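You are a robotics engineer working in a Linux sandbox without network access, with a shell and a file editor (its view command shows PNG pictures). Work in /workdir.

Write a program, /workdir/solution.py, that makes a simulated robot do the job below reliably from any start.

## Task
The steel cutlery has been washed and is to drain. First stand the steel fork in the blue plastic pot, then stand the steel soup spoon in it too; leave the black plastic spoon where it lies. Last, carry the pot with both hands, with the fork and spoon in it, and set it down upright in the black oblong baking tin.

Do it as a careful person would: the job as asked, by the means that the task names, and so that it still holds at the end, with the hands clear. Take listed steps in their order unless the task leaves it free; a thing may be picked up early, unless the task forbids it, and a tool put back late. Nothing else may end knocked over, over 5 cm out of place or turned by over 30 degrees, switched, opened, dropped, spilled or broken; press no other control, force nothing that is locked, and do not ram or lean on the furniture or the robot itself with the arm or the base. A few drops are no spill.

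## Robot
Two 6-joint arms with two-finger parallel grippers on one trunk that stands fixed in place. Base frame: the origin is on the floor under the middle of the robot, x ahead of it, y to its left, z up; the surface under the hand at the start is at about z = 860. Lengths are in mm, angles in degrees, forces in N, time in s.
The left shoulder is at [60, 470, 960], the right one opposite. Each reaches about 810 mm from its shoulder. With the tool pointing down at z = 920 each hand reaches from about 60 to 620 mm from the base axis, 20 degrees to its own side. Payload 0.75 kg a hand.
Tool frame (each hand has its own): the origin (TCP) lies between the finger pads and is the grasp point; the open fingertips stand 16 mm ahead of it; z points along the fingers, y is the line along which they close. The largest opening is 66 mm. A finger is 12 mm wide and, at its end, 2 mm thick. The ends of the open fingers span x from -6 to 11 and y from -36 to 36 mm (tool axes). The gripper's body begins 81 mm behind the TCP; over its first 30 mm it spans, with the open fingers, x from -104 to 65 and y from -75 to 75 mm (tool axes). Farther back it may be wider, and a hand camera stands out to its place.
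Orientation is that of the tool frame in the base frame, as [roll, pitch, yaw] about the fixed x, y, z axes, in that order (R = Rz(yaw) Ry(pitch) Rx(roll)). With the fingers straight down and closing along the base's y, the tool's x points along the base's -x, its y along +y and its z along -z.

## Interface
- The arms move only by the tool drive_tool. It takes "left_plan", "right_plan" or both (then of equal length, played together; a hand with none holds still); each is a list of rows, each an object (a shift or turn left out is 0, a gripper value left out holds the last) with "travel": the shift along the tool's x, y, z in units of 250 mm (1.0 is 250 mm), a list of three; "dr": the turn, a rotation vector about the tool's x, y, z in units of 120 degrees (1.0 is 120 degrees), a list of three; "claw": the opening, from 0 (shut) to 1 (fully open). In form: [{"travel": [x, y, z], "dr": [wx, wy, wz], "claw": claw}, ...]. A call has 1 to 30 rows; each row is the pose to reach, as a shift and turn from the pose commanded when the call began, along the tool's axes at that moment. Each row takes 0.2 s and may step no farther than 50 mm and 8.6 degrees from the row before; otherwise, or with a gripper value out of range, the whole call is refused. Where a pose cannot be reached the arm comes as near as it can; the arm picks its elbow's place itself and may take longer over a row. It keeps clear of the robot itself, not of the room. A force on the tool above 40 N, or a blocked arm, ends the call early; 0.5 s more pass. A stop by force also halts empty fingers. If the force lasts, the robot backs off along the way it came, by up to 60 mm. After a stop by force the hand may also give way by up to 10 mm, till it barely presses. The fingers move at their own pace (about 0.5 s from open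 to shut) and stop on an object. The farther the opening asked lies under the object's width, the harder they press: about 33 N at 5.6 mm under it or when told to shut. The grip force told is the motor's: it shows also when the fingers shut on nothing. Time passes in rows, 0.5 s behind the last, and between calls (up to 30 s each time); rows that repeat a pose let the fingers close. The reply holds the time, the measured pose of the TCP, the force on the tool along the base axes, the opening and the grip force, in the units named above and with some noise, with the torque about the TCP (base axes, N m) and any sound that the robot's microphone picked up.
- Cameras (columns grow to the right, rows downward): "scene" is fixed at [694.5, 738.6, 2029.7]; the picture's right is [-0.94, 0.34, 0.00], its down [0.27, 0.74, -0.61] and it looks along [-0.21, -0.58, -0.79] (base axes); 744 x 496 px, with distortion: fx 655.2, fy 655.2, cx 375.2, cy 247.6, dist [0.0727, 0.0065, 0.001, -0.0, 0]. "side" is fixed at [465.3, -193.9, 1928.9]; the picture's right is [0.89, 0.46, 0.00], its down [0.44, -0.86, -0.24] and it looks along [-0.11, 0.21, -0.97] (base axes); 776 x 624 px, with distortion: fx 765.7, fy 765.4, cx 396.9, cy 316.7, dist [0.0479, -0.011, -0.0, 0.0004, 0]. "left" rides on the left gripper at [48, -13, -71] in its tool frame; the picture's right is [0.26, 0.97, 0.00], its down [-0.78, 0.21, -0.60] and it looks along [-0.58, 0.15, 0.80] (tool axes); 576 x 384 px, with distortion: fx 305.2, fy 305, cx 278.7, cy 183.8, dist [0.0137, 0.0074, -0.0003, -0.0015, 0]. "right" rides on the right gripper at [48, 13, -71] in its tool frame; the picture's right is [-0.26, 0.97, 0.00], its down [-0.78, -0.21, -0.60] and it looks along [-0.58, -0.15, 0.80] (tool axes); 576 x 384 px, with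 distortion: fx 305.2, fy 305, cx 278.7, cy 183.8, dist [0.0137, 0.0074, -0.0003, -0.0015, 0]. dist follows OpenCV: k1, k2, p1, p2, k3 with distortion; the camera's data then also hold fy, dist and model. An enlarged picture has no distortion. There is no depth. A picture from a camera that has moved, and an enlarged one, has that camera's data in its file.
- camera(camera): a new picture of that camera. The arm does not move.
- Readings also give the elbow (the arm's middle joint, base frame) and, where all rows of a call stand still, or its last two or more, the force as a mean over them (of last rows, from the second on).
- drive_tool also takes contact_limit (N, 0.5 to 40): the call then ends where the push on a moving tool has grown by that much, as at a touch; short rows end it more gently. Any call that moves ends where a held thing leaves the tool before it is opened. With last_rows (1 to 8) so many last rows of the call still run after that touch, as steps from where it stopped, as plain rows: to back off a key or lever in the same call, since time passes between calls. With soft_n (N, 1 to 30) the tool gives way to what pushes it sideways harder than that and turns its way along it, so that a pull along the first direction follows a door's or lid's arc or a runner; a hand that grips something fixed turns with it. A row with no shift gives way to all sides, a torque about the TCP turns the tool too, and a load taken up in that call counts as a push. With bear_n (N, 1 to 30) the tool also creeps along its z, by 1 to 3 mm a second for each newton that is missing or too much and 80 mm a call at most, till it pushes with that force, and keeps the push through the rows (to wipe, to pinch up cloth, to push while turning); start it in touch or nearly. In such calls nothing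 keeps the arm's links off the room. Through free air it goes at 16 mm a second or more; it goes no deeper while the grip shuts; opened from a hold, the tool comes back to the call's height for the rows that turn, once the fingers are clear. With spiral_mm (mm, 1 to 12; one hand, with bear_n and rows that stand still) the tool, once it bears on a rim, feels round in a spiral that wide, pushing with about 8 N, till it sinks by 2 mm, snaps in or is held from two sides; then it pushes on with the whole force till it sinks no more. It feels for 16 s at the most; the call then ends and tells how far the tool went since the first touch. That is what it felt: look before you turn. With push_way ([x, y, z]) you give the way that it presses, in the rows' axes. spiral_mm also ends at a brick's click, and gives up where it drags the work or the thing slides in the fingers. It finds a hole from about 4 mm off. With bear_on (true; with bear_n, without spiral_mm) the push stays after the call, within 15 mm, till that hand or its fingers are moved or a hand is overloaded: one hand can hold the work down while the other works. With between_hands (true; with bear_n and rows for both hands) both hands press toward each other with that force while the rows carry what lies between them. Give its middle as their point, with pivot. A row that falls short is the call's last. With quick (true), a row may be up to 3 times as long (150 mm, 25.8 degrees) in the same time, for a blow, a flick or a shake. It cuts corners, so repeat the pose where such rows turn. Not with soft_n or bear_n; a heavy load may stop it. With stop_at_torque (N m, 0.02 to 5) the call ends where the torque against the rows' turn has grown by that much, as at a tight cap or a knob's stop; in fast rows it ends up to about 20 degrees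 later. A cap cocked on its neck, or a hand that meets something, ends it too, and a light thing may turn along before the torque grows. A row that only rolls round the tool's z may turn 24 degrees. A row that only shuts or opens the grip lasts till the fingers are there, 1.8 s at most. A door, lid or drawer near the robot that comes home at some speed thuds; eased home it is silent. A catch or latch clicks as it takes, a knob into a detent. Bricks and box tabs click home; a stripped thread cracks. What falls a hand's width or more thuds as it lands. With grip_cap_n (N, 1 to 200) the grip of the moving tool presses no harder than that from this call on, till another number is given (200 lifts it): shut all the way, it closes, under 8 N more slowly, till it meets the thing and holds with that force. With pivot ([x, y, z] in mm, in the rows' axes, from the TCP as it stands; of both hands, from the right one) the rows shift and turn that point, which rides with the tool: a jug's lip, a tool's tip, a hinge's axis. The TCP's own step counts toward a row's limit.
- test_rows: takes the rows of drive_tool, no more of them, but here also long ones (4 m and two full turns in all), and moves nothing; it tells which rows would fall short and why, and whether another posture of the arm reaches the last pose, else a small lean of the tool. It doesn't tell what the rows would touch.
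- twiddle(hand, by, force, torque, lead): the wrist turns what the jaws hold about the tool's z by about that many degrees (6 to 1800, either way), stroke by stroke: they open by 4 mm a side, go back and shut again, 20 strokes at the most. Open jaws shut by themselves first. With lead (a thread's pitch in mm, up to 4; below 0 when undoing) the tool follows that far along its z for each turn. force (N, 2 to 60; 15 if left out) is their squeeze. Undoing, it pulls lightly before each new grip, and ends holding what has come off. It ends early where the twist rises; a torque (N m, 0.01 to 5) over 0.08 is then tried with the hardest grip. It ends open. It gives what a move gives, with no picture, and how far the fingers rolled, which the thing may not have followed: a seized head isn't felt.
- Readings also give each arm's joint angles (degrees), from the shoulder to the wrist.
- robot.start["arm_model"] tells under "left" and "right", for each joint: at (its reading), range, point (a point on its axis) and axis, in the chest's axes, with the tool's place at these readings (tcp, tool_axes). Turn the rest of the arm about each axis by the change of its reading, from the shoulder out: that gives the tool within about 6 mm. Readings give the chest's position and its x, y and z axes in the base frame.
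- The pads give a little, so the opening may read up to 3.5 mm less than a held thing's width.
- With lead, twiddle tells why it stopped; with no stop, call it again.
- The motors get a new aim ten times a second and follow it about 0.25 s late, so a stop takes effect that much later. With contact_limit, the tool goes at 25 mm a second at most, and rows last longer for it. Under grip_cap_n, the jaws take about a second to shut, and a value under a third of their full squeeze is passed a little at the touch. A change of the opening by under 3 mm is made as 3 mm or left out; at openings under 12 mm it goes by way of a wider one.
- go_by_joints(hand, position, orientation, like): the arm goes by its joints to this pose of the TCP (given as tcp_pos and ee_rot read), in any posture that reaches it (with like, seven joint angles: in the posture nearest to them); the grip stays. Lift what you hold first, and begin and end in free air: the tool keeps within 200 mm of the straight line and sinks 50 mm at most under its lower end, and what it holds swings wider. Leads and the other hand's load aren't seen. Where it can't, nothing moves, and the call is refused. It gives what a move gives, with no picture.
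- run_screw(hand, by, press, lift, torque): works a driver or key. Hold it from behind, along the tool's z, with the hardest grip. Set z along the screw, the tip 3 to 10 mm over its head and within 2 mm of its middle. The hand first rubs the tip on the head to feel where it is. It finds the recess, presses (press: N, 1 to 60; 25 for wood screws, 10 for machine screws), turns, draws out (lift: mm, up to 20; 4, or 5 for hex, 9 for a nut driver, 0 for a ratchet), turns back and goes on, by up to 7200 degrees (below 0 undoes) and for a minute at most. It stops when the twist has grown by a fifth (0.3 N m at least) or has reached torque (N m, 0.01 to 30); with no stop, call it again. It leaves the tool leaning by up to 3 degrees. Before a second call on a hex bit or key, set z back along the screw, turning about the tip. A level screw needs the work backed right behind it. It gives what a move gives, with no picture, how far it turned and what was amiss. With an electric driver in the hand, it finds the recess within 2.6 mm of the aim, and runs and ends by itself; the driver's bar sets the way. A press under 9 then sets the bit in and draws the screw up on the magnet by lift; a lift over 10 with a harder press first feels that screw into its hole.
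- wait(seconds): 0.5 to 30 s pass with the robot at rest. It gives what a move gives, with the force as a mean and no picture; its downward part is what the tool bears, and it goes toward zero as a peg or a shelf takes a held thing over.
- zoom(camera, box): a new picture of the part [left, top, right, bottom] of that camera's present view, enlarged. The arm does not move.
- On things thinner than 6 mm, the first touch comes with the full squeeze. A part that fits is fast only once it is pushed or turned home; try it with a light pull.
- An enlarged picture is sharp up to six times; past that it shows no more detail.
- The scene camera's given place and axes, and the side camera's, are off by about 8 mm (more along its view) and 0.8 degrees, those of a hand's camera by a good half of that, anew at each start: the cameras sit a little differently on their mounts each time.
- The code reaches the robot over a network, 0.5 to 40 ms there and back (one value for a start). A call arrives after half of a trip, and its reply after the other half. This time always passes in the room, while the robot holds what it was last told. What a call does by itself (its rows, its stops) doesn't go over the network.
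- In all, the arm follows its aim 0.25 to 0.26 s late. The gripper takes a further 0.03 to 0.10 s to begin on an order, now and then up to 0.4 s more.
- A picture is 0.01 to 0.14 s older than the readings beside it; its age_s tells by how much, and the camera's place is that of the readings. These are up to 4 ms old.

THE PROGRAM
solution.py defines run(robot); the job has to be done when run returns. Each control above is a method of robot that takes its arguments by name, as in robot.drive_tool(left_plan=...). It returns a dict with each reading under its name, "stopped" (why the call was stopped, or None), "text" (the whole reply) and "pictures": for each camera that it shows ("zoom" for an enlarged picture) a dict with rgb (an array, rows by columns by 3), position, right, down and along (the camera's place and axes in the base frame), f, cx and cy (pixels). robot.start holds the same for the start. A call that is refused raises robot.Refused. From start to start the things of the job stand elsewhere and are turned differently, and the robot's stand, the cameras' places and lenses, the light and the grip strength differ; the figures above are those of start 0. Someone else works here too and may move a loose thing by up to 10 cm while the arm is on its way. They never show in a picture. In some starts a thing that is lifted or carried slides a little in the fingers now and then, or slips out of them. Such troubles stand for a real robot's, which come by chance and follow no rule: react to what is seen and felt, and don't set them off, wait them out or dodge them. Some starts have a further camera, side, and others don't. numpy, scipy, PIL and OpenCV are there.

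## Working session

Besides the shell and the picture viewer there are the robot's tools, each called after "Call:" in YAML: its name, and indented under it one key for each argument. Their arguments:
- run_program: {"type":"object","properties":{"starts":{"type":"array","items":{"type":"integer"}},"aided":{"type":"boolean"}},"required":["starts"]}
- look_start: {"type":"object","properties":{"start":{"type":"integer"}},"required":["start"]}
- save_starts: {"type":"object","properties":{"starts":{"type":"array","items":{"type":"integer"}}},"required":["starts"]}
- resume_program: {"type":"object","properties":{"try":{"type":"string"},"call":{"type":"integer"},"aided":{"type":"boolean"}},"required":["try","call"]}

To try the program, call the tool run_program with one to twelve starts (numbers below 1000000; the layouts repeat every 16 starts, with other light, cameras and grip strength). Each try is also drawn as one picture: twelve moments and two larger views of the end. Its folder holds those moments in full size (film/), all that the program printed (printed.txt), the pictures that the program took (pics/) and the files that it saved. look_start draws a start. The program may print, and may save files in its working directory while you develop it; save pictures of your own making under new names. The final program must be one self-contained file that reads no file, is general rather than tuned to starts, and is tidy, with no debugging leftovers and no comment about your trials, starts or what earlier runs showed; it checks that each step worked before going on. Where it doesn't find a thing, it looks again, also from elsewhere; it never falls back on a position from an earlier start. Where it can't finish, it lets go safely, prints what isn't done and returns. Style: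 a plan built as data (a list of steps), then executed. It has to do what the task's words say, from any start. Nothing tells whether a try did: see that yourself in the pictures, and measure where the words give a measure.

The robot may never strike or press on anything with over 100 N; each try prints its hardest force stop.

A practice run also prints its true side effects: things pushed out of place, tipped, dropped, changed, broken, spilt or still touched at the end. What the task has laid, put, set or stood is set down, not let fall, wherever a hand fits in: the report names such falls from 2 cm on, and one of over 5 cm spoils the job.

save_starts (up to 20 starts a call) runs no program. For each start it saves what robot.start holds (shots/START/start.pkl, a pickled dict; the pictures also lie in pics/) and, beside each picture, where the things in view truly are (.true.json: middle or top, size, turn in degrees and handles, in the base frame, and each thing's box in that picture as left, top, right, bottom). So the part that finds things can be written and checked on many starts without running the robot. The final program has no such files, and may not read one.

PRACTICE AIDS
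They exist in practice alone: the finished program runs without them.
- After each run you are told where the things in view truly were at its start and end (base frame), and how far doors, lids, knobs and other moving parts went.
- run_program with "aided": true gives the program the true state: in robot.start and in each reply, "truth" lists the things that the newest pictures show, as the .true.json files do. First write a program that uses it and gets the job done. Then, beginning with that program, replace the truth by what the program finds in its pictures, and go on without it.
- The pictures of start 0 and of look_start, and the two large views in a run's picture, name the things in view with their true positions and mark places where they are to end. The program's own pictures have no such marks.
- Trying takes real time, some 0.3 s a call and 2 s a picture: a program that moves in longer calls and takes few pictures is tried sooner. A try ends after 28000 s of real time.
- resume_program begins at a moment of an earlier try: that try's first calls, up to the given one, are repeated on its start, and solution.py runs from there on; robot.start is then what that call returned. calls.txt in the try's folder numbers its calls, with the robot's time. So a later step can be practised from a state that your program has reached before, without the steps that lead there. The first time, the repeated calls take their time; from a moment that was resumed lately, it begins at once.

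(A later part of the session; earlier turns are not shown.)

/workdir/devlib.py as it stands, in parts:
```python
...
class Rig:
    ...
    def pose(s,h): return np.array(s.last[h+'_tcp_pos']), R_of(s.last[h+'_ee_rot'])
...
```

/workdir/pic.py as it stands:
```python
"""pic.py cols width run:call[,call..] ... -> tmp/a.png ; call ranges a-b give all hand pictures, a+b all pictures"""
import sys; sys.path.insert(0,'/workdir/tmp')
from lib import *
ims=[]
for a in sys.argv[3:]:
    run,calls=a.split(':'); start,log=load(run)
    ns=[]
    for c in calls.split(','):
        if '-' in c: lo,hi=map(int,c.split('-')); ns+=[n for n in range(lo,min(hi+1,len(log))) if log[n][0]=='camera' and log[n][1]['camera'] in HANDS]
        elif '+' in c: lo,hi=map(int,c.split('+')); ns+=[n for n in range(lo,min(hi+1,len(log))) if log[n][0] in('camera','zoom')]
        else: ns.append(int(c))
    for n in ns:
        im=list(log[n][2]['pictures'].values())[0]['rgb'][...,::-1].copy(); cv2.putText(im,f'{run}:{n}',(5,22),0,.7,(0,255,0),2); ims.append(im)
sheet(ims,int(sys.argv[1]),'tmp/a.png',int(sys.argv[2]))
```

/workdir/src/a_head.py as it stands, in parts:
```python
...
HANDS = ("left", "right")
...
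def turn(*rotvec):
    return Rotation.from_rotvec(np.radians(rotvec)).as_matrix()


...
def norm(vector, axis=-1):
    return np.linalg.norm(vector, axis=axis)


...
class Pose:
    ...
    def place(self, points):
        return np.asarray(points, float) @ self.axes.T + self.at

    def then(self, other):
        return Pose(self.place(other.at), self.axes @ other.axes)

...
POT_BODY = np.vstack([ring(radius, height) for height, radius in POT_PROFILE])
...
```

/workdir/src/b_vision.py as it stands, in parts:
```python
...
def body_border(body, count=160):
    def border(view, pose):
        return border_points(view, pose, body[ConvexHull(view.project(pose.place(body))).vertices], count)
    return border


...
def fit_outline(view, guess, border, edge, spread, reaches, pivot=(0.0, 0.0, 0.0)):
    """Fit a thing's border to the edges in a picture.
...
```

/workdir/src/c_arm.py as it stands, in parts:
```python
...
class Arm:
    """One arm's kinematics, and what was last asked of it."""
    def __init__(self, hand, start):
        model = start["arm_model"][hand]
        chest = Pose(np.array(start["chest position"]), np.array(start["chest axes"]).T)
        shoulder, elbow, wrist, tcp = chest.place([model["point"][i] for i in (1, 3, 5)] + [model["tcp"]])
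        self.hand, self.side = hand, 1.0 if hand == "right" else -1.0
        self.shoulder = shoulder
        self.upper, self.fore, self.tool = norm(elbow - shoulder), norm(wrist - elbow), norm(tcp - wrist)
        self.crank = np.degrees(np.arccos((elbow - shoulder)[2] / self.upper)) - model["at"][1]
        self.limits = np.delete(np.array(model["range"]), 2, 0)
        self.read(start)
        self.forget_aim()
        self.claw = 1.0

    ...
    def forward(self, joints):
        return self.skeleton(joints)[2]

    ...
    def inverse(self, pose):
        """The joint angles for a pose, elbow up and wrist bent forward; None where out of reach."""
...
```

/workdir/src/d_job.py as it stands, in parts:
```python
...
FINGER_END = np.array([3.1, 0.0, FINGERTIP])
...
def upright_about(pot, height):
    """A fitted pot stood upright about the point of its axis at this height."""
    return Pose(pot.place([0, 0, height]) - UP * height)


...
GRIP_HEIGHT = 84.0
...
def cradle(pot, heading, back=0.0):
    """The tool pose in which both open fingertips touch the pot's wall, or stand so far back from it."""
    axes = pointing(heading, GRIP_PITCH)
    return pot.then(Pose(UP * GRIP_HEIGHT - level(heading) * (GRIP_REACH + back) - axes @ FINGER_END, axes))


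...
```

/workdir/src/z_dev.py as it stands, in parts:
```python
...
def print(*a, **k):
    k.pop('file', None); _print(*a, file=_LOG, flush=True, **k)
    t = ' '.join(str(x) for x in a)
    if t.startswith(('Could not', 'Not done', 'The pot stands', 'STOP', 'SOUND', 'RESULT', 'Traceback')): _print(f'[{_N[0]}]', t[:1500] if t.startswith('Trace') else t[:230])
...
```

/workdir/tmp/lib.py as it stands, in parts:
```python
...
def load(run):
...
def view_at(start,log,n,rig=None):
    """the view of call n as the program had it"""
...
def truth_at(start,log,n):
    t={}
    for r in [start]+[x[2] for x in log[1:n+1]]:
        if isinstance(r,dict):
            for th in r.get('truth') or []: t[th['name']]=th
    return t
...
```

View /workdir/tmp/a.png

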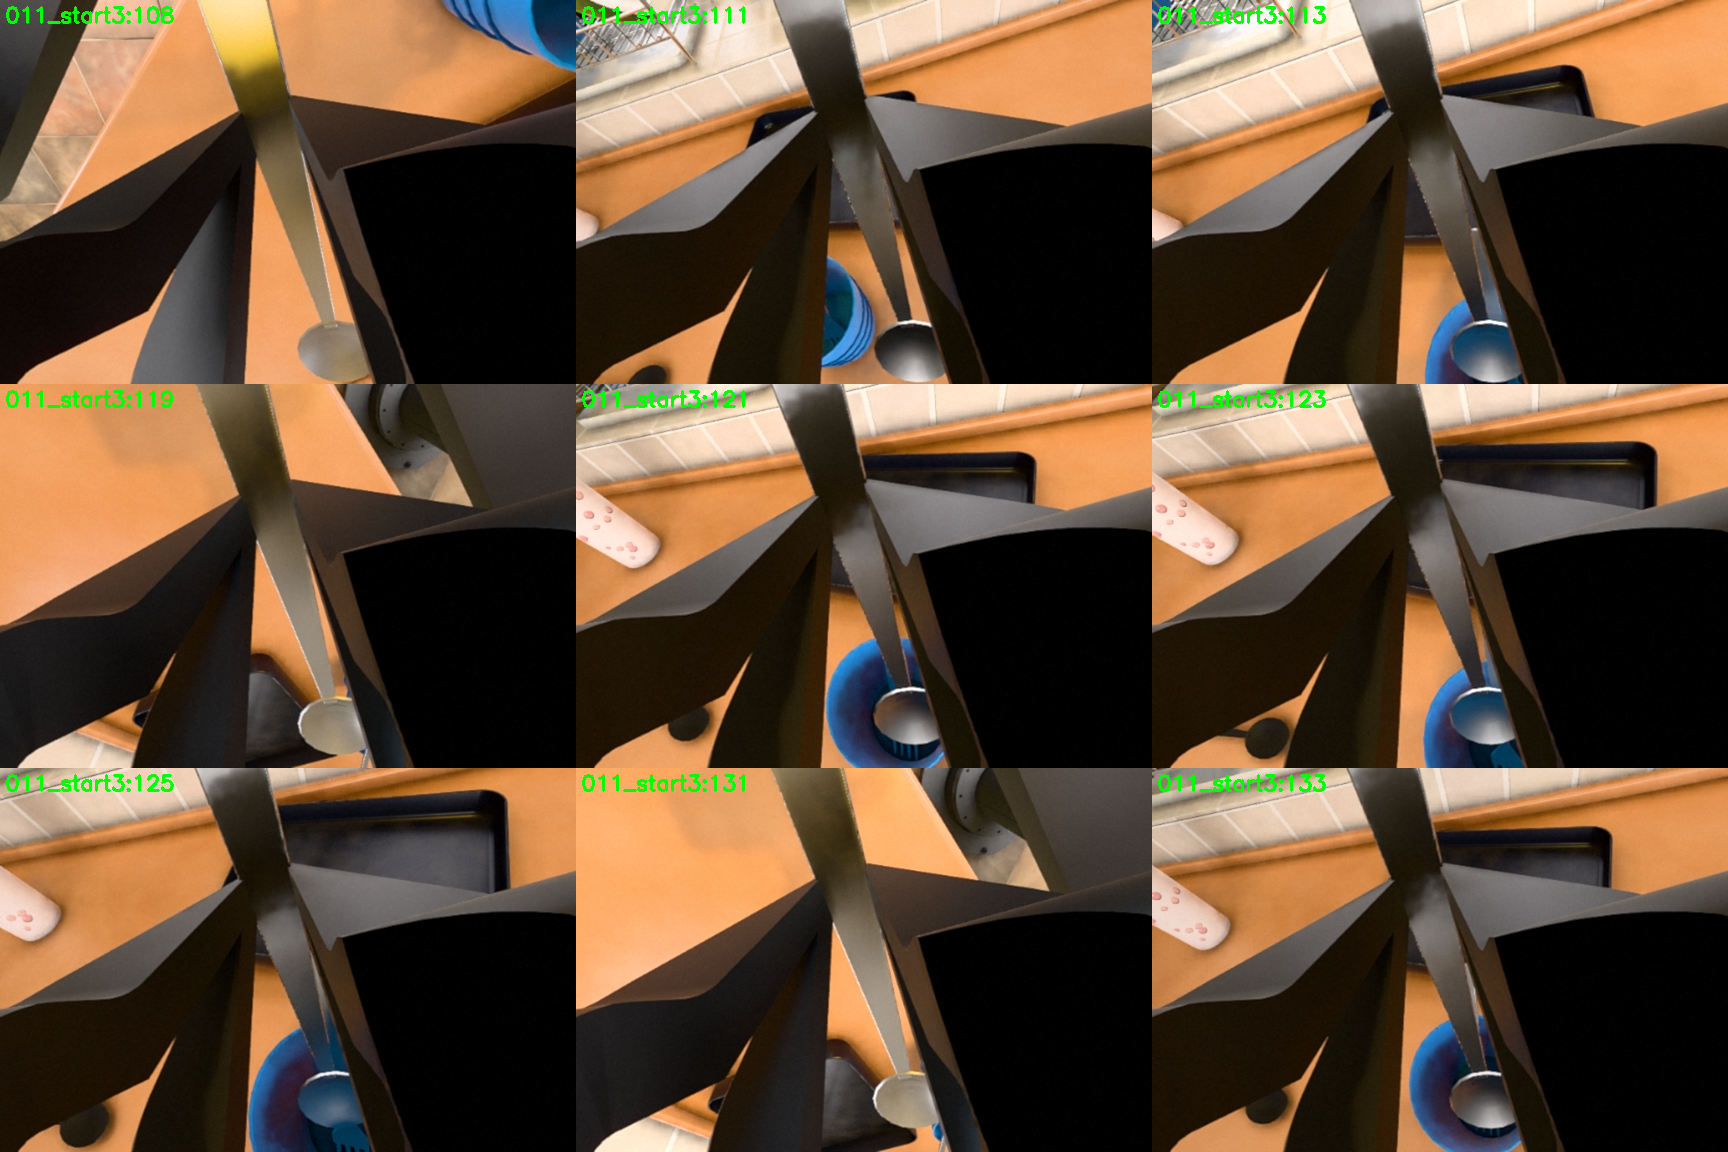

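```bash
cd /workdir && grep -n "== " runs/011_start7/trace.txt | head -20; grep -n "take the pot" -A400 runs/011_start7/trace.txt | sed 's/  */ /g' | cut -c1-200 | head -120
```

```text
1:== pick up the fork
37:== stand the fork in the pot
91:== pick up the spoon
119:== stand the spoon in the pot
164:== take the pot in both hands
200:== set the pot down in the tin
268:== set the pot down in the tin
273:== set the pot down in the tin
297:== set the pot down in the tin
299:== set the pot down in the tin
301:== set the pot down in the tin
303:== set the pot down
352:== take the left hand away
356:== take the right hand away
164:== take the pot in both hands
165- [135] best_of sight 1.00/1.00 [] -> <[350.1 33.2 860. ] h0 t0.0>
166- [135] best_of find_tin 1.00/1.00 1.00/0.44 1.00/0.41 [] -> <[586.1 162.1 859.7] h114 t0.3>
167- [135] survey [] -> {pot: <[350.1 33.2 860. ] h0 t0.0>, tin: <[586.1 162.1 859.7] h114 t0.3>}
168- [135] choose_headings [] -> {left: -70, right: 80}
169-[136] t=171.5 travel<take_pot l n=30 p=[ 204.4 135.9 1074.6] d=[-105.8 -7. 11.1] dR=[ 6.5 10.3 -18.7] F=[0.1, -1.4, 7.5] gap=66.0 g=0.1
170-[137] t=175.2 travel<take_pot l n=16 p=[ 309.5 142. 1062.6] d=[-0.7 -0.9 -0.9] dR=[ 0.2 0.1 -0.3] F=[-1.6, 1.5, 2.3] gap=66.0 g=0.1
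171-[138] t=182.0 travel<take_pot r n=30 p=[ 234. -93.9 1078.3] d=[-95.9 -12.2 14.7] dR=[-7.2 8.5 13.6] F=[-7.1, -7.6, -2.3] gap=66.0 g=0.0
172-[139] t=185.3 travel<take_pot r n=14 p=[ 331.6 -82.9 1063.9] d=[ 1.7 -1.2 0.3] dR=[-0.2 -0.3 -0.3] F=[-2.4, -4.6, 1.4] gap=66.0 g=0.0
173-[142] t=188.0 move<settle<take_pot l n=10 p=[313.6 143.4 954.6] d=[3.4 0.5 1.1] dR=[ 0.2 -0.3 -0.1] F=[0.4, -3.7, 6.6] gap=66.0 g=0.0
174-[142] t=188.0 move<settle<take_pot r n=10 p=[332.5 -82.8 953.8] d=[ 2.6 -1.1 0.2] dR=[-0.1 -0.3 0.1] F=[1.6, 2.2, 7.5] gap=66.0 g=0.0
175-[143] t=189.1 move<settle<take_pot l n=3 p=[309. 142.2 953.1] d=[ 2.1 -0.2 0.6] dR=[-0. -0.2 0.1] F=[12.8, -6.2, -6.0] gap=66.0 g=0.1
176-[143] t=189.1 move<settle<take_pot r n=3 p=[327.4 -81. 951.7] d=[ 0.1 -0.4 -1.6] dR=[-0.5 -0.1 0.1] F=[13.1, 7.4, -5.9] gap=66.0 g=0.1
177-[144] t=190.2 move<settle<take_pot l n=3 p=[308.3 142.3 953.2] d=[ 0.2 -0.8 0.3] dR=[ 0.1 -0.1 -0.2] F=[-0.9, -0.3, -10.8] gap=66.0 g=0.1
178-[144] t=190.2 move<settle<take_pot r n=3 p=[329.3 -81.7 953.9] d=[-0.5 -0.5 -1.3] dR=[-0.1 -0.3 0.1] F=[-2.1, 1.7, -8.3] gap=66.0 g=0.0
179- [145] best_of pot_near 0.75/0.88 0.75/0.83 0.75/0.88 [] -> <[355.6 26.9 862.8] h-0 t3.3>
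180- [146] best_of pot_near 0.63/0.92 0.63/0.92 0.69/0.53 [] -> <[361.2 44. 845. ] h0 t7.9>
181-[149] t=192.9 move<settle<take_pot l n=6 p=[332.1 104.3 953.8] d=[ 0.8 0.9 -2.4] dR=[0.2 0. 0.2] F=[-8.2, 10.1, 0.2] gap=66.0 g=0.1
182-[149] t=192.9 move<settle<take_pot r n=6 p=[337.7 -28.9 939.4] d=[1.1 0.4 1.6] dR=[-0. 0. -0.1] F=[-7.3, -10.6, 3.6] gap=66.0 g=0.0
183-[150] t=194.0 move<settle<take_pot l n=3 p=[331.3 103.7 957.4] d=[ 0.7 1.2 -1.2] dR=[ 0.3 -0.3 -0.2] F=[1.0, 1.5, -10.1] gap=66.0 g=0.0
184-[150] t=194.0 move<settle<take_pot r n=3 p=[336.2 -28.8 938. ] d=[0.7 1. 1.8] dR=[-0. -0.2 0.2] F=[0.3, 2.0, 6.8] gap=66.0 g=0.0
185- [151] best_of pot_near 0.54/0.90 0.54/0.90 0.54/0.90 [] -> <[355.5 26.9 863.7] h-0 t4.4>
186- [152] best_of pot_near 0.53/0.85 0.51/0.51 0.53/0.85 [] -> <[359.6 42.6 847.3] h0 t7.7>
187-[153] t=196.5 move<settle<take_pot l n=5 p=[340.1 85.4 956.2] d=[ 0.6 1.3 -0.8] dR=[ 0.4 -0.1 0.2] F=[-7.8, 11.5, 1.1] gap=66.0 g=0.1
188-[153] t=196.5 move<settle<take_pot r n=5 p=[339.5 -7.6 941.3] d=[-0.2 -0.5 1.1] dR=[-0.2 -0.4 0.2] F=[-7.9, -10.4, 1.3] gap=66.0 g=0.0
189-[154] t=198.1 move<take_pot l n=5 p=[342.5 77.9 957.2] d=[0.2 1.3 0.2] dR=[0.3 0. 0.5] F=[-8.6, 13.9, 1.3] gap=66.0 g=0.1
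190-[154] t=198.1 move<take_pot r n=5 p=[344.3 -1.4 940.4] d=[ 3.2 -2.2 0.2] dR=[-0.2 -0.1 -0.4] F=[-7.2, -14.2, 3.4] gap=66.0 g=0.0
191-[155] t=200.1 grip<take_pot l n=7 p=[343.3 78. 957.3] d=[1. 1.4 0.3] dR=[0.4 0. 0.6] F=[-10.0, 13.8, 2.7] gap=66.0 g=0.4
192-[155] t=200.1 grip<take_pot r n=7 p=[344.9 -0.6 940.6] d=[ 3.8 -1.4 0.4] dR=[-0.4 -0. -0.5] F=[-7.6, -15.8, 3.0] gap=66.0 g=0.3
193-[156] t=202.1 grip<take_pot l n=7 p=[344.4 78. 957.5] d=[2.1 1.4 0.5] dR=[0.1 0.2 0.4] F=[-8.8, 15.9, 3.4] gap=66.0 g=0.0
194-[156] t=202.1 grip<take_pot r n=7 p=[345.4 -0.3 940.7] d=[ 4.3 -1.1 0.5] dR=[-0.3 0.1 -0.6] F=[-4.9, -19.0, 3.3] gap=66.0 g=0.2
195-[157] t=204.2 grip<take_pot l n=7 p=[345.9 79. 957.3] d=[3.6 2.4 0.3] dR=[0.1 0.3 0.7] F=[-3.9, 17.9, 2.2] gap=63.6 g=7.0
196-[157] t=204.2 grip<take_pot r n=7 p=[347.7 -1.2 940.2] d=[ 6.6 -2. 0. ] dR=[-0.4 -0.2 -0.8] F=[-5.3, -18.1, 3.0] gap=63.9 g=10.2
197- TRUTH [158] fork ([384.0, 27.0, 942.0], 115.0, 58) [859.0, 1024.0]
198- TRUTH [158] cutlery pot ([369.0, 42.0, 918.0], -98.0, 0) [860.0, 976.0]
199- TRUTH [158] soup spoon ([387.0, 48.0, 941.0], -168.0, 56) [860.0, 1023.0]
200-== set the pot down in the tin
201-[160] t=206.2 move<shift_pot<carry_pot l n=4 p=[343.8 78.6 961.6] d=[ 1.5 2. -3.3] dR=[0.6 0. 0.5] F=[-2.3, 14.1, -11.4] gap=63.6 g=7.2
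202-[160] t=206.2 move<shift_pot<carry_pot r n=4 p=[345. -1.5 942.7] d=[ 3.9 -2.3 -5.3] dR=[-0.7 0.1 -0.8] F=[4.7, -5.4, -9.5] gap=63.6 g=9.2
203-[161] t=207.8 move<shift_pot<carry_pot l n=5 p=[343.8 76.9 973.7] d=[ 0.3 0.1 -1.2] dR=[ 0.5 -0.3 0. ] F=[-3.3, 11.0, -9.3] gap=63.6 g=7.1
204-[161] t=207.8 move<shift_pot<carry_pot r n=5 p=[345.6 -2.7 948.6] d=[ 2.9 -3.7 -10.5] dR=[-1.1 0.7 -0.5] F=[1.2, -9.6, -12.4] gap=62.9 g=7.0
205-[162] t=209.5 move<shift_pot<carry_pot l n=6 p=[344.6 78.7 983.1] d=[-0.2 0.8 0.8] dR=[0. 0. 0.1] F=[-2.6, 10.2, -8.0] gap=63.6 g=7.2
206-[162] t=209.5 move<shift_pot<carry_pot r n=6 p=[347.4 -0.9 959.3] d=[ 3.4 -3. -12. ] dR=[-1.2 0.6 -0.5] F=[3.3, -10.0, -13.9] gap=62.9 g=6.9
207-[163] t=211.1 move<shift_pot<carry_pot l n=5 p=[345.5 78.2 991.7] d=[-0.1 0.3 2.9] dR=[-0.1 -0.1 -0. ] F=[-1.6, 11.0, -7.6] gap=63.6 g=6.6
208-[163] t=211.1 move<shift_pot<carry_pot r n=5 p=[348.8 -1.5 968.9] d=[ 4.6 -3.6 -13. ] dR=[-1.2 0.5 -0.6] F=[3.1, -8.2, -13.8] gap=62.6 g=7.0
209-[164] t=213.1 move<shift_pot<carry_pot l n=5 p=[345.8 78.1 997.4] d=[-0. -0.2 2.5] dR=[-0.2 -0.1 -0.1] F=[-2.7, 11.5, -7.1] gap=63.2 g=7.0
210-[164] t=213.1 move<shift_pot<carry_pot r n=5 p=[349.1 -1.8 978.2] d=[ 5.6 -4.2 -13.2] dR=[-1.3 0.6 -1. ] F=[4.9, -10.4, -14.1] gap=62.9 g=5.2
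211-[165] t=214.4 move<shift_pot<carry_pot l n=4 p=[ 345.3 79.2 1004.1] d=[-0.6 0.5 1.8] dR=[-0.1 0. 0. ] F=[-4.3, 11.3, -7.3] gap=63.2 g=6.8
212-[165] t=214.4 move<shift_pot<carry_pot r n=4 p=[349.5 -1.2 988.2] d=[ 6.8 -4. -11.8] dR=[-1.1 0.6 -1. ] F=[5.6, -9.8, -13.6] gap=62.9 g=4.6
213-[166] t=215.8 move<shift_pot<carry_pot l n=4 p=[ 345.4 79.1 1010.7] d=[-0.9 0.4 0.4] dR=[ 0. -0.1 -0.2] F=[-3.9, 12.6, -7.5] gap=63.2 g=6.7
214-[166] t=215.8 move<shift_pot<carry_pot r n=4 p=[349.7 -1.6 995.4] d=[ 8.1 -4.4 -12. ] dR=[-0.9 0.7 -1.2] F=[5.4, -8.6, -11.8] gap=62.9 g=5.0
215- TRUTH [167] fork ([383.0, 26.0, 994.0], 113.0, 55) [914.0, 1074.0]
216- TRUTH [167] cutlery pot ([367.0, 43.0, 972.0], -100.0, 4) [910.0, 1033.0]
217- TRUTH [167] soup spoon ([385.0, 47.0, 995.0], -175.0, 56) [914.0, 1077.0]
218- TRUTH [168] fork ([383.0, 26.0, 995.0], 113.0, 55) [915.0, 1075.0]
219-[169] t=217.9 move<shift_pot<carry_pot l n=4 p=[ 366.5 83.4 1008.5] d=[-2.1 -0.7 -2.8] dR=[ 0.4 0.2 -0.3] F=[-15.2, 17.6, 1.1] gap=63.2 g=6.8
220-[169] t=217.9 move<shift_pot<carry_pot r n=4 p=[ 369.2 1.7 1004.6] d=[ 8.7 -6.6 -2.6] dR=[-0.6 0.1 -1.4] F=[-6.0, -22.3, 0.5] gap=62.9 g=4.9
221-[170] t=219.4 move<shift_pot<carry_pot l n=5 p=[ 387.8 89.3 1011.2] d=[-3.9 -1.2 -2.4] dR=[ 0.1 0. -0.6] F=[-17.2, 16.2, -0.5] gap=63.6 g=6.9
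222-[170] t=219.4 move<shift_pot<carry_pot r n=5 p=[388.2 8.3 999. ] d=[ 8.4 -6.4 -2.6] dR=[-0.6 0.5 -1.3] F=[-7.3, -21.6, -1.3] gap=62.9 g=4.4
223-[171] t=221.0 move<shift_pot<carry_pot l n=5 p=[ 409.4 92.2 1015.4] d=[-5.9 -3.9 1.2] dR=[ 0.1 0. -0.8] F=[-15.8, 14.8, -1.1] gap=63.6 g=6.2
224-[171] t=221.0 move<shift_pot<carry_pot r n=5 p=[407. 13.6 993.1] d=[ 7.3 -7. -6.2] dR=[-0.7 0.5 -1.4] F=[-9.4, -21.1, -1.5] gap=62.9 g=3.9
225-[172] t=222.5 move<shift_pot<carry_pot l n=5 p=[ 433.6 98.6 1013.5] d=[-5.6 -3.9 1.1] dR=[ 0.2 -0. -1. ] F=[-17.7, 15.2, 0.4] gap=63.6 g=7.2
226-[172] t=222.5 move<shift_pot<carry_pot r n=5 p=[429.2 19.9 993.8] d=[ 8.8 -7.3 -6.8] dR=[-0.9 0.5 -1.4] F=[-9.3, -21.5, -1.0] gap=62.6 g=3.8
227-[173] t=223.9 move<shift_pot<carry_pot l n=4 p=[ 455.1 103.2 1012.8] d=[-6.8 -4.9 1.1] dR=[ 0.1 -0.4 -0.8] F=[-18.2, 14.5, 0.9] gap=63.6 g=6.5
228-[173] t=223.9 move<shift_pot<carry_pot r n=4 p=[448.9 25. 994.4] d=[ 9. -8.2 -7. ] dR=[-0.9 0.3 -1.6] F=[-10.6, -21.8, 0.1] gap=62.9 g=4.7
229-[174] t=225.2 move<shift_pot<carry_pot l n=4 p=[ 477. 109.8 1011.8] d=[-7.9 -4.1 0.4] dR=[ 0.2 -0.3 -1. ] F=[-19.1, 14.3, -0.2] gap=63.6 g=6.7
230-[174] t=225.2 move<shift_pot<carry_pot r n=4 p=[468.7 31.7 995.3] d=[ 9.1 -7.8 -6.6] dR=[-0.7 0.4 -1.4] F=[-9.3, -20.8, -1.5] gap=62.6 g=3.8
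231-[175] t=226.6 move<shift_pot<carry_pot l n=4 p=[ 501.8 113.3 1011.4] d=[-6.4 -5.6 -0.3] dR=[ 0.2 -0.3 -1.2] F=[-19.7, 14.1, 0.8] gap=63.2 g=7.1
232-[175] t=226.6 move<shift_pot<carry_pot r n=4 p=[490.6 36.5 995. ] d=[11. -8.5 -6.9] dR=[-0.7 0.4 -1.7] F=[-12.6, -23.6, -1.4] gap=62.9 g=4.1
233-[176] t=227.9 move<shift_pot<carry_pot l n=4 p=[ 521.4 118.5 1015. ] d=[-8.4 -6. 2.7] dR=[ 0.1 0. -1.3] F=[-20.2, 13.3, -0.9] gap=63.2 g=7.1
234-[176] t=227.9 move<shift_pot<carry_pot r n=4 p=[507.5 44.1 994.4] d=[ 9. -7.1 -7.6] dR=[-0.7 0.3 -1.2] F=[-13.8, -20.8, -2.3] gap=62.6 g=4.1
235-[177] t=229.3 move<shift_pot<carry_pot l n=4 p=[ 544.4 122.5 1013. ] d=[-8.4 -7. 2.3] dR=[-0.1 0. -1.2] F=[-23.7, 12.0, -0.7] gap=63.2 g=5.8
236-[177] t=229.3 move<shift_pot<carry_pot r n=4 p=[527.5 48.2 993.3] d=[ 8. -8.4 -9.2] dR=[-0.5 0.6 -1.2] F=[-15.8, -19.9, -2.6] gap=62.6 g=3.4
237-[178] t=230.6 move<shift_pot<carry_pot l n=4 p=[ 569. 128.3 1012.4] d=[-6.3 -7. 2.1] dR=[-0.3 -0.2 -1.2] F=[-23.5, 12.9, -0.2] gap=63.2 g=5.6
238-[178] t=230.6 move<shift_pot<carry_pot r n=4 p=[549.5 55.2 995.2] d=[ 8.9 -7.6 -8.5] dR=[-0.6 0.7 -1. ] F=[-18.2, -23.3, -2.8] gap=62.6 g=3.5
239- TRUTH [179] fork ([588.0, 72.0, 990.0], 95.0, 44) [924.0, 1057.0]
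240- TRUTH [179] cutlery pot ([577.0, 98.0, 973.0], -117.0, 16) [900.0, 1046.0]
241- TRUTH [179] soup spoon ([596.0, 91.0, 995.0], 153.0, 55) [915.0, 1076.0]
242- TRUTH [180] fork ([588.0, 72.0, 991.0], 95.0, 44) [924.0, 1057.0]
243- TRUTH [180] cutlery pot ([578.0, 98.0, 973.0], -117.0, 16) [900.0, 1046.0]
244- TRUTH [180] soup spoon ([597.0, 91.0, 995.0], 153.0, 55) [915.0, 1076.0]
245- TRUTH [181] cutlery pot ([578.0, 97.0, 973.0], -117.0, 16) [900.0, 1046.0]
246-[183] t=232.5 move<shift_pot<carry_pot l n=4 p=[ 569.6 129.3 1004. ] d=[-4.6 -5.9 1.6] dR=[ 0.2 0.1 -0.9] F=[2.3, 5.0, 6.2] gap=62.9 g=5.1
247-[183] t=232.5 move<shift_pot<carry_pot r n=4 p=[550.3 54.7 989.8] d=[ 9.9 -7.9 -6.1] dR=[-0.7 0.5 -1.3] F=[7.8, -2.1, 3.1] gap=62.6 g=2.5
248-[184] t=234.1 move<shift_pot<carry_pot l n=5 p=[567.3 128.7 996. ] d=[-5.5 -6.3 1. ] dR=[ 0.2 0.1 -0.8] F=[4.5, 5.6, 6.4] gap=62.9 g=5.0
249-[184] t=234.1 move<shift_pot<carry_pot r n=5 p=[548.5 54.7 979.2] d=[ 8.9 -7.5 -7.5] dR=[-0.7 0.5 -1.3] F=[7.9, -3.1, 2.9] gap=62.2 g=2.5
250-[185] t=235.4 move<shift_pot<carry_pot l n=4 p=[567. 128.7 990.7] d=[-5.8 -6.3 3.1] dR=[ 0.2 -0.2 -0.9] F=[4.0, 6.3, 7.2] gap=62.9 g=4.7
251-[185] t=235.4 move<shift_pot<carry_pot r n=4 p=[548. 54.7 973.2] d=[ 8. -7.4 -6. ] dR=[-0.6 0.5 -1.1] F=[6.4, -3.7, 3.1] gap=62.6 g=2.8
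252-[186] t=236.8 move<shift_pot<carry_pot l n=4 p=[567.1 128.6 981.9] d=[-5.8 -6.4 3.2] dR=[ 0.1 -0.2 -0.8] F=[4.0, 5.9, 7.1] gap=62.9 g=4.3
253-[186] t=236.8 move<shift_pot<carry_pot r n=4 p=[548.6 54.8 963.2] d=[ 7.9 -7.1 -7.3] dR=[-0.6 0.6 -1.3] F=[4.8, -4.4, 3.2] gap=62.6 g=2.2
254-[187] t=238.1 move<shift_pot<carry_pot l n=4 p=[567.6 128.6 973.4] d=[-5.4 -6.3 2.9] dR=[ 0.2 -0. -0.8] F=[0.4, 7.9, 6.9] gap=62.9 g=5.0
255-[187] t=238.1 move<shift_pot<carry_pot r n=4 p=[549.2 54.2 955.6] d=[ 8.2 -7.6 -7.6] dR=[-0.7 0.7 -1.3] F=[5.2, -4.7, 3.9] gap=62.6 g=3.1
256-[188] t=239.1 move<lower_to_touch<set_pot_down l n=2 p=[568.1 129.2 970.2] d=[-4.9 -5.7 1.3] dR=[ 0.2 -0. -0.7] F=[-6.3, 9.5, 4.4] gap=62.9 g=4.8
257-[188] t=239.1 move<lower_to_touch<set_pot_down r n=2 p=[549.8 54.1 954. ] d=[ 8.8 -7.7 -7.6] dR=[-0.7 0.7 -1.3] F=[2.3, -7.5, 2.9] gap=62.6 g=3.3
258-[189] t=240.0 move<lower_to_touch<set_pot_down l n=2 p=[568.3 129.1 969. ] d=[-4.7 -5.8 1.7] dR=[ 0.3 0.1 -0.8] F=[-5.3, 8.8, 4.9] gap=62.9 g=4.6
259-[189] t=240.0 move<lower_to_touch<set_pot_down r n=2 p=[549.7 53.9 953.1] d=[ 8.7 -7.9 -6.9] dR=[-0.6 0.7 -1.3] F=[7.1, -4.3, 3.1] gap=62.6 g=3.0
260-[190] t=241.0 move<lower_to_touch<set_pot_down l n=2 p=[568.4 129.2 968.1] d=[-4.6 -5.7 2.4] dR=[ 0.2 -0. -0.8] F=[-1.7, 9.1, 6.5] gap=62.9 g=5.3
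261-[190] t=241.0 move<lower_to_touch<set_pot_down r n=2 p=[549.8 53.8 952.4] d=[ 8.8 -8. -6. ] dR=[-0.5 0.5 -1.3] F=[5.5, -5.2, 4.3] gap=62.6 g=2.6
262-[191] t=241.9 move<lower_to_touch<set_pot_down l n=2 p=[568.5 129. 968.1] d=[-4.5 -5.9 4. ] dR=[ 0.1 0.1 -0.7] F=[-2.2, 9.2, 6.5] gap=62.9 g=4.2
263-[191] t=241.9 move<lower_to_touch<set_pot_down r n=2 p=[550.1 53.7 952.3] d=[ 9.1 -8.1 -4.5] dR=[-0.6 0.5 -1.4] F=[8.0, -2.9, 4.1] gap=62.2 g=2.6
264-STOP time: 243.3 | left_tcp_pos: [569.3, 130.4, 967.9] | left_ee_rot: [-179.9, 65.1, 94.5] | left_contact_force: [-5.3, 8.1, 2.3] | left_wrist_torque: [0.0, -0.06, 0.35] | left_finger_gap: 59.2 | 
265-[192] t=243.3 move<lower_to_touch<set_pot_down l n=2 p=[569.3 130.4 967.9] d=[0.1 0.1 0.4] dR=[-0. 0. 0.1] F=[-5.3, 8.1, 2.3] gap=59.2 g=11.8
266-[192] t=243.3 move<lower_to_touch<set_pot_down r n=2 p=[550.8 52.4 951.1] d=[-26.5 -22.5 78.3] dR=[ 0.1 -0. -0. ] F=[-9.7, -12.8, -3.3] gap=61.9 g=3.4
267-Could not set the pot down in the tin: stopped in row 2 (right hand): the held thing left the tool; the commanded pose is now the measured one.
268-== set the pot down in the tin
269-STOP time: 248.0 | left_tcp_pos: [561.8, 118.0, 994.1] | left_ee_rot: [175.3, 66.2, 88.4] | left_contact_force: [-0.2, 0.3, -0.3] | left_wrist_torque: [-0.1, -0.12, 0.22] | left_finger_gap: 61.2 |
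270-[193] t=248.0 move<shift_pot<carry_pot l n=30 p=[561.8 118. 994.1] d=[-0.3 -0.7 0.2] dR=[-0.1 -0. -0.1] F=[-0.2, 0.3, -0.3] gap=61.2 g=0.2
271-[193] t=248.0 move<shift_pot<carry_pot r n=30 p=[552.7 78.3 920. ] d=[-18.3 -16.2 81.5] dR=[-0. 0. 0.] F=[-4.0, -3.8, 1.6] gap=60.9 g=0.9
272-Could not set the pot down in the tin: stopped in row 21 (right hand): the force on the tool passed its limit at 40 N (the readings are from after the stop); the commanded pose is now the measured
273-== set the pot down in the tin
274-[194] t=254.6 move<shift_pot<carry_pot l n=30 p=[558.2 111.8 997.3] d=[-14.5 -23.2 11.1] dR=[-0.9 -1.8 -2.9] F=[-1.3, 1.5, -0.1] gap=61.2 g=0.1
275-[194] t=254.6 move<shift_pot<carry_pot r n=30 p=[546.6 86.5 926.3] d=[ 5.7 24.7 -53. ] dR=[ 0.5 -0.2 1.2] F=[19.5, 18.5, -13.0] gap=60.9 g=0.4
276-[195] t=259.5 move<shift_pot<carry_pot l n=22 p=[563.4 119.3 997.7] d=[ -9.3 -15.7 11.5] dR=[-0.9 -1. -1.8] F=[-2.2, -0.3, 0.5] gap=61.2 g=0.2
277-[195] t=259.5 move<shift_pot<carry_pot r n=22 p=[533.2 70.7 997.3] d=[-7.7 8.9 18. ] dR=[ 1.2 -1.3 1.2] F=[17.7, 16.9, -6.7] gap=60.9 g=0.0
278-[196] t=261.2 move<shift_pot<carry_pot l n=6 p=[563.7 119.8 997.5] d=[ -9.8 -14.4 8.7] dR=[-0.7 -0.5 -1.6] F=[-16.8, 5.2, -3.4] gap=61.2 g=0.1
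279-[196] t=261.2 move<shift_pot<carry_pot r n=6 p=[542.4 67.5 993.3] d=[-9.6 9. 21.3] dR=[ 1.3 -1.2 0.9] F=[-18.7, -12.8, 1.7] gap=60.9 g=0.0
280-[197] t=262.6 move<shift_pot<carry_pot l n=4 p=[ 564.8 119.4 1011.1] d=[ -9.3 -14.1 14.8] dR=[-0.9 -1. -1.5] F=[-0.7, 0.6, -7.7] gap=61.2 g=0.0
281-[197] t=262.6 move<shift_pot<carry_pot r n=4 p=[548.2 67.2 994.9] d=[-9.3 10.6 22.3] dR=[ 1.4 -1.4 1. ] F=[-20.4, -16.0, 1.0] gap=60.9 g=0.1
282-[198] t=263.9 move<shift_pot<carry_pot l n=4 p=[ 564.8 118.1 1016.1] d=[ -9.2 -14.6 15.7] dR=[-0.8 -1.5 -1.8] F=[-2.5, 1.5, -8.2] gap=61.2 g=0.0
283-[198] t=263.9 move<shift_pot<carry_pot r n=4 p=[549.2 65.7 996.9] d=[-8.6 10.4 16.4] dR=[ 1.3 -1.1 1.1] F=[-0.1, 1.4, -8.2] gap=60.9 g=0.2
```

```bash
cd /workdir && python3 pic.py 4 480 011_start7:158+182 011_start1:170-230
```

```text
(no output)
```

View /workdir/tmp/a.png

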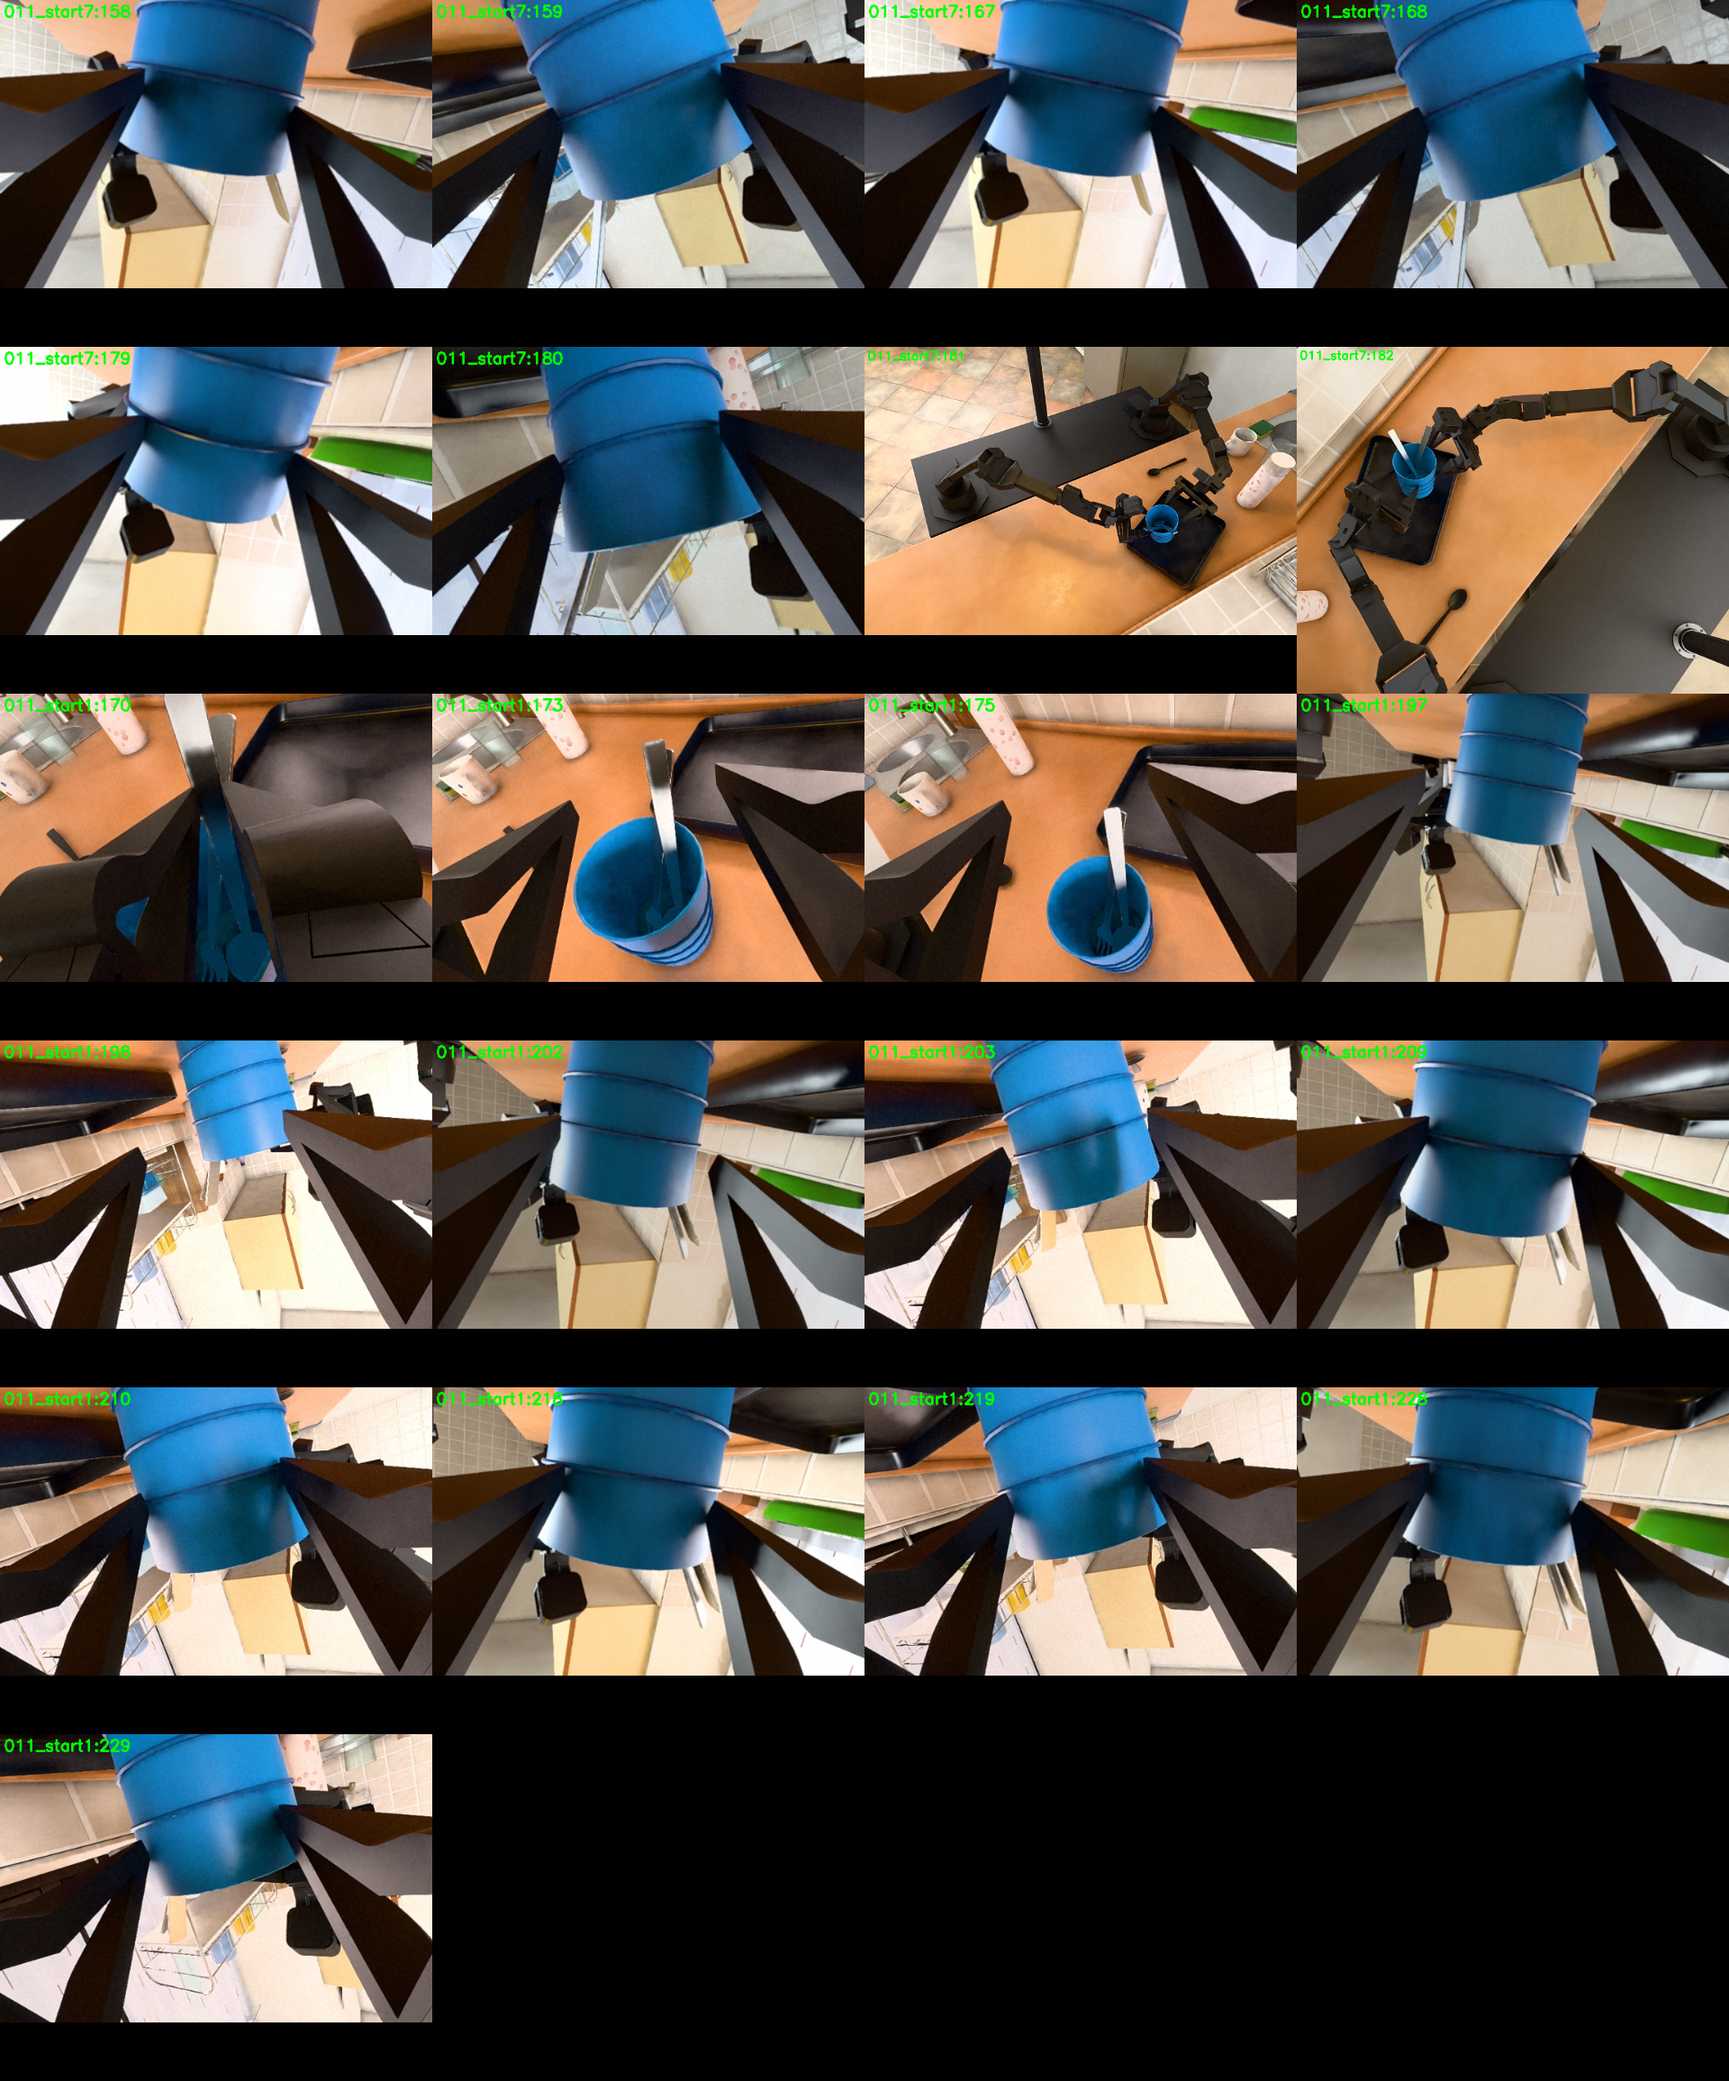

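```bash
cd /workdir && sed -i 's|        self.crank = np.degrees(np.arccos((elbow - shoulder)\[2\] / self.upper)) - model\["at"\]\[1\]|        ahead = (elbow - shoulder) @ level(self.side * model["at"][0])\n        self.crank = np.degrees(np.arctan2(ahead, (elbow - shoulder)[2])) - model["at"][1]|' src/c_arm.py && grep -n crank src/c_arm.py | head -3
cat > tmp/tc.py <<'E'
import sys; sys.path.insert(0,'/workdir/tmp')
from lib import *
for s in range(16):
    st=pickle.load(open(f'shots/{s}/start.pkl','rb'))
    print(s,[ (round(Arm(h,st).crank,2), round(norm(Arm(h,st).forward(Arm(h,st).joints).at-Arm(h,st).pose.at),1)) for h in HANDS],end='; ')
print()
for run in ('011_start1','011_start7','011_start8','011_start9'):
    start,log=load(run)
    ns=[n for n in range(1,len(log)) if log[n][0]=='camera' and log[n][1]['camera'] in HANDS and 55<log[n][2]['left_finger_gap']<65.5 and 55<log[n][2]['right_finger_gap']<65.5]
    base={}
    for n in ns[:6]:
        v,rig=view_at(start,log,n); h=log[n][1]['camera']; arm=rig.arms[h]
        guess=arm.pose.then(cradle(Pose(np.zeros(3)),0).inverse())
        t0=time.time()
        f=fit_outline(v,guess,body_border(POT_BODY),pot_edge,(5,5,8,8,8,0.01),(12,8,5,3,2,1.5),(0,0,GRIP_HEIGHT))
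        rel=arm.pose.inverse().then(f.pose)
        if h not in base: base[h]=(rel, arm.pose.inverse().then(upright_about(f.pose,GRIP_HEIGHT)))
        # corrected up axis
        fix=base[h][1].axes[:,2]; r=np.cross(base[h][0].axes[:,2],fix); up=arm.pose.axes@turn(*np.degrees(r))@rel.axes[:,2]
        T=truth_at(start,log,n)['cutlery pot']
        print(run,n,h,f'{f.seen:.2f}/{f.support:.2f}','raw up',np.degrees(f.pose.axes[:2,2]),'corr',np.degrees(up[:2]),'tips in pot',f.pose.inverse().place(arm.pose.place(FINGER_END)),'truth',T['centre'],T['tilt'],'fit centre',f.pose.place([0,0,58]),f'{time.time()-t0:.2f}s')
E
python3 tmp/tc.py
```

```text
51:        self.crank = np.degrees(np.arctan2(ahead, (elbow - shoulder)[2])) - model["at"][1]
71:        elbow = self.shoulder + waist @ about("y", joints[1] + self.crank)[:, 2] * self.upper
92:        waist, upper, fore = heading_of(way), np.degrees(upper) - self.crank, np.degrees(fore)
0 [(np.float64(11.23), np.float64(0.3)), (np.float64(11.22), np.float64(0.4))]; 1 [(np.float64(11.22), np.float64(0.3)), (np.float64(11.22), np.float64(0.1))]; 2 [(np.float64(11.23), np.float64(0.4)), (np.float64(11.22), np.float64(0.4))]; 3 [(np.float64(11.22), np.float64(0.5)), (np.float64(11.23), np.float64(0.7))]; 4 [(np.float64(11.22), np.float64(0.5)), (np.float64(11.23), np.float64(0.4))]; 5 [(np.float64(11.23), np.float64(0.5)), (np.float64(11.23), np.float64(0.4))]; 6 [(np.float64(11.23), np.float64(0.4)), (np.float64(11.23), np.float64(0.5))]; 7 [(np.float64(11.23), np.float64(0.3)), (np.float64(11.24), np.float64(0.4))]; 8 [(np.float64(11.23), np.float64(0.1)), (np.float64(11.23), np.float64(0.4))]; 9 [(np.float64(11.22), np.float64(0.6)), (np.float64(11.22), np.float64(0.3))]; 10 [(np.float64(11.23), np.float64(0.5)), (np.float64(11.22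), np.float64(0.4))]; 11 [(np.float64(11.23), np.float64(0.4)), (np.float64(11.24), np.float64(0.5))]; 12 [(np.float64(11.22), np.float64(0.7)), (np.float64(11.23), np.float64(0.4))]; 13 [(np.float64(11.22), np.float64(0.2)), (np.float64(11.22), np.float64(0.7))]; 14 [(np.float64(11.23), np.float64(0.2)), (np.float64(11.23), np.float64(0.4))]; 15 [(np.float64(11.23), np.float64(0.4)), (np.float64(11.22), np.float64(0.7))]; Traceback (most recent call last):
  File "/workdir/tmp/tc.py", line 9, in <module>
    ns=[n for n in range(1,len(log)) if log[n][0]=='camera' and log[n][1]['camera'] in HANDS and 55<log[n][2]['left_finger_gap']<65.5 and 55<log[n][2]['right_finger_gap']<65.5]
                                                                                                    ~~~~~~~~~^^^^^^^^^^^^^^^^^^^
KeyError: 'left_finger_gap'
```

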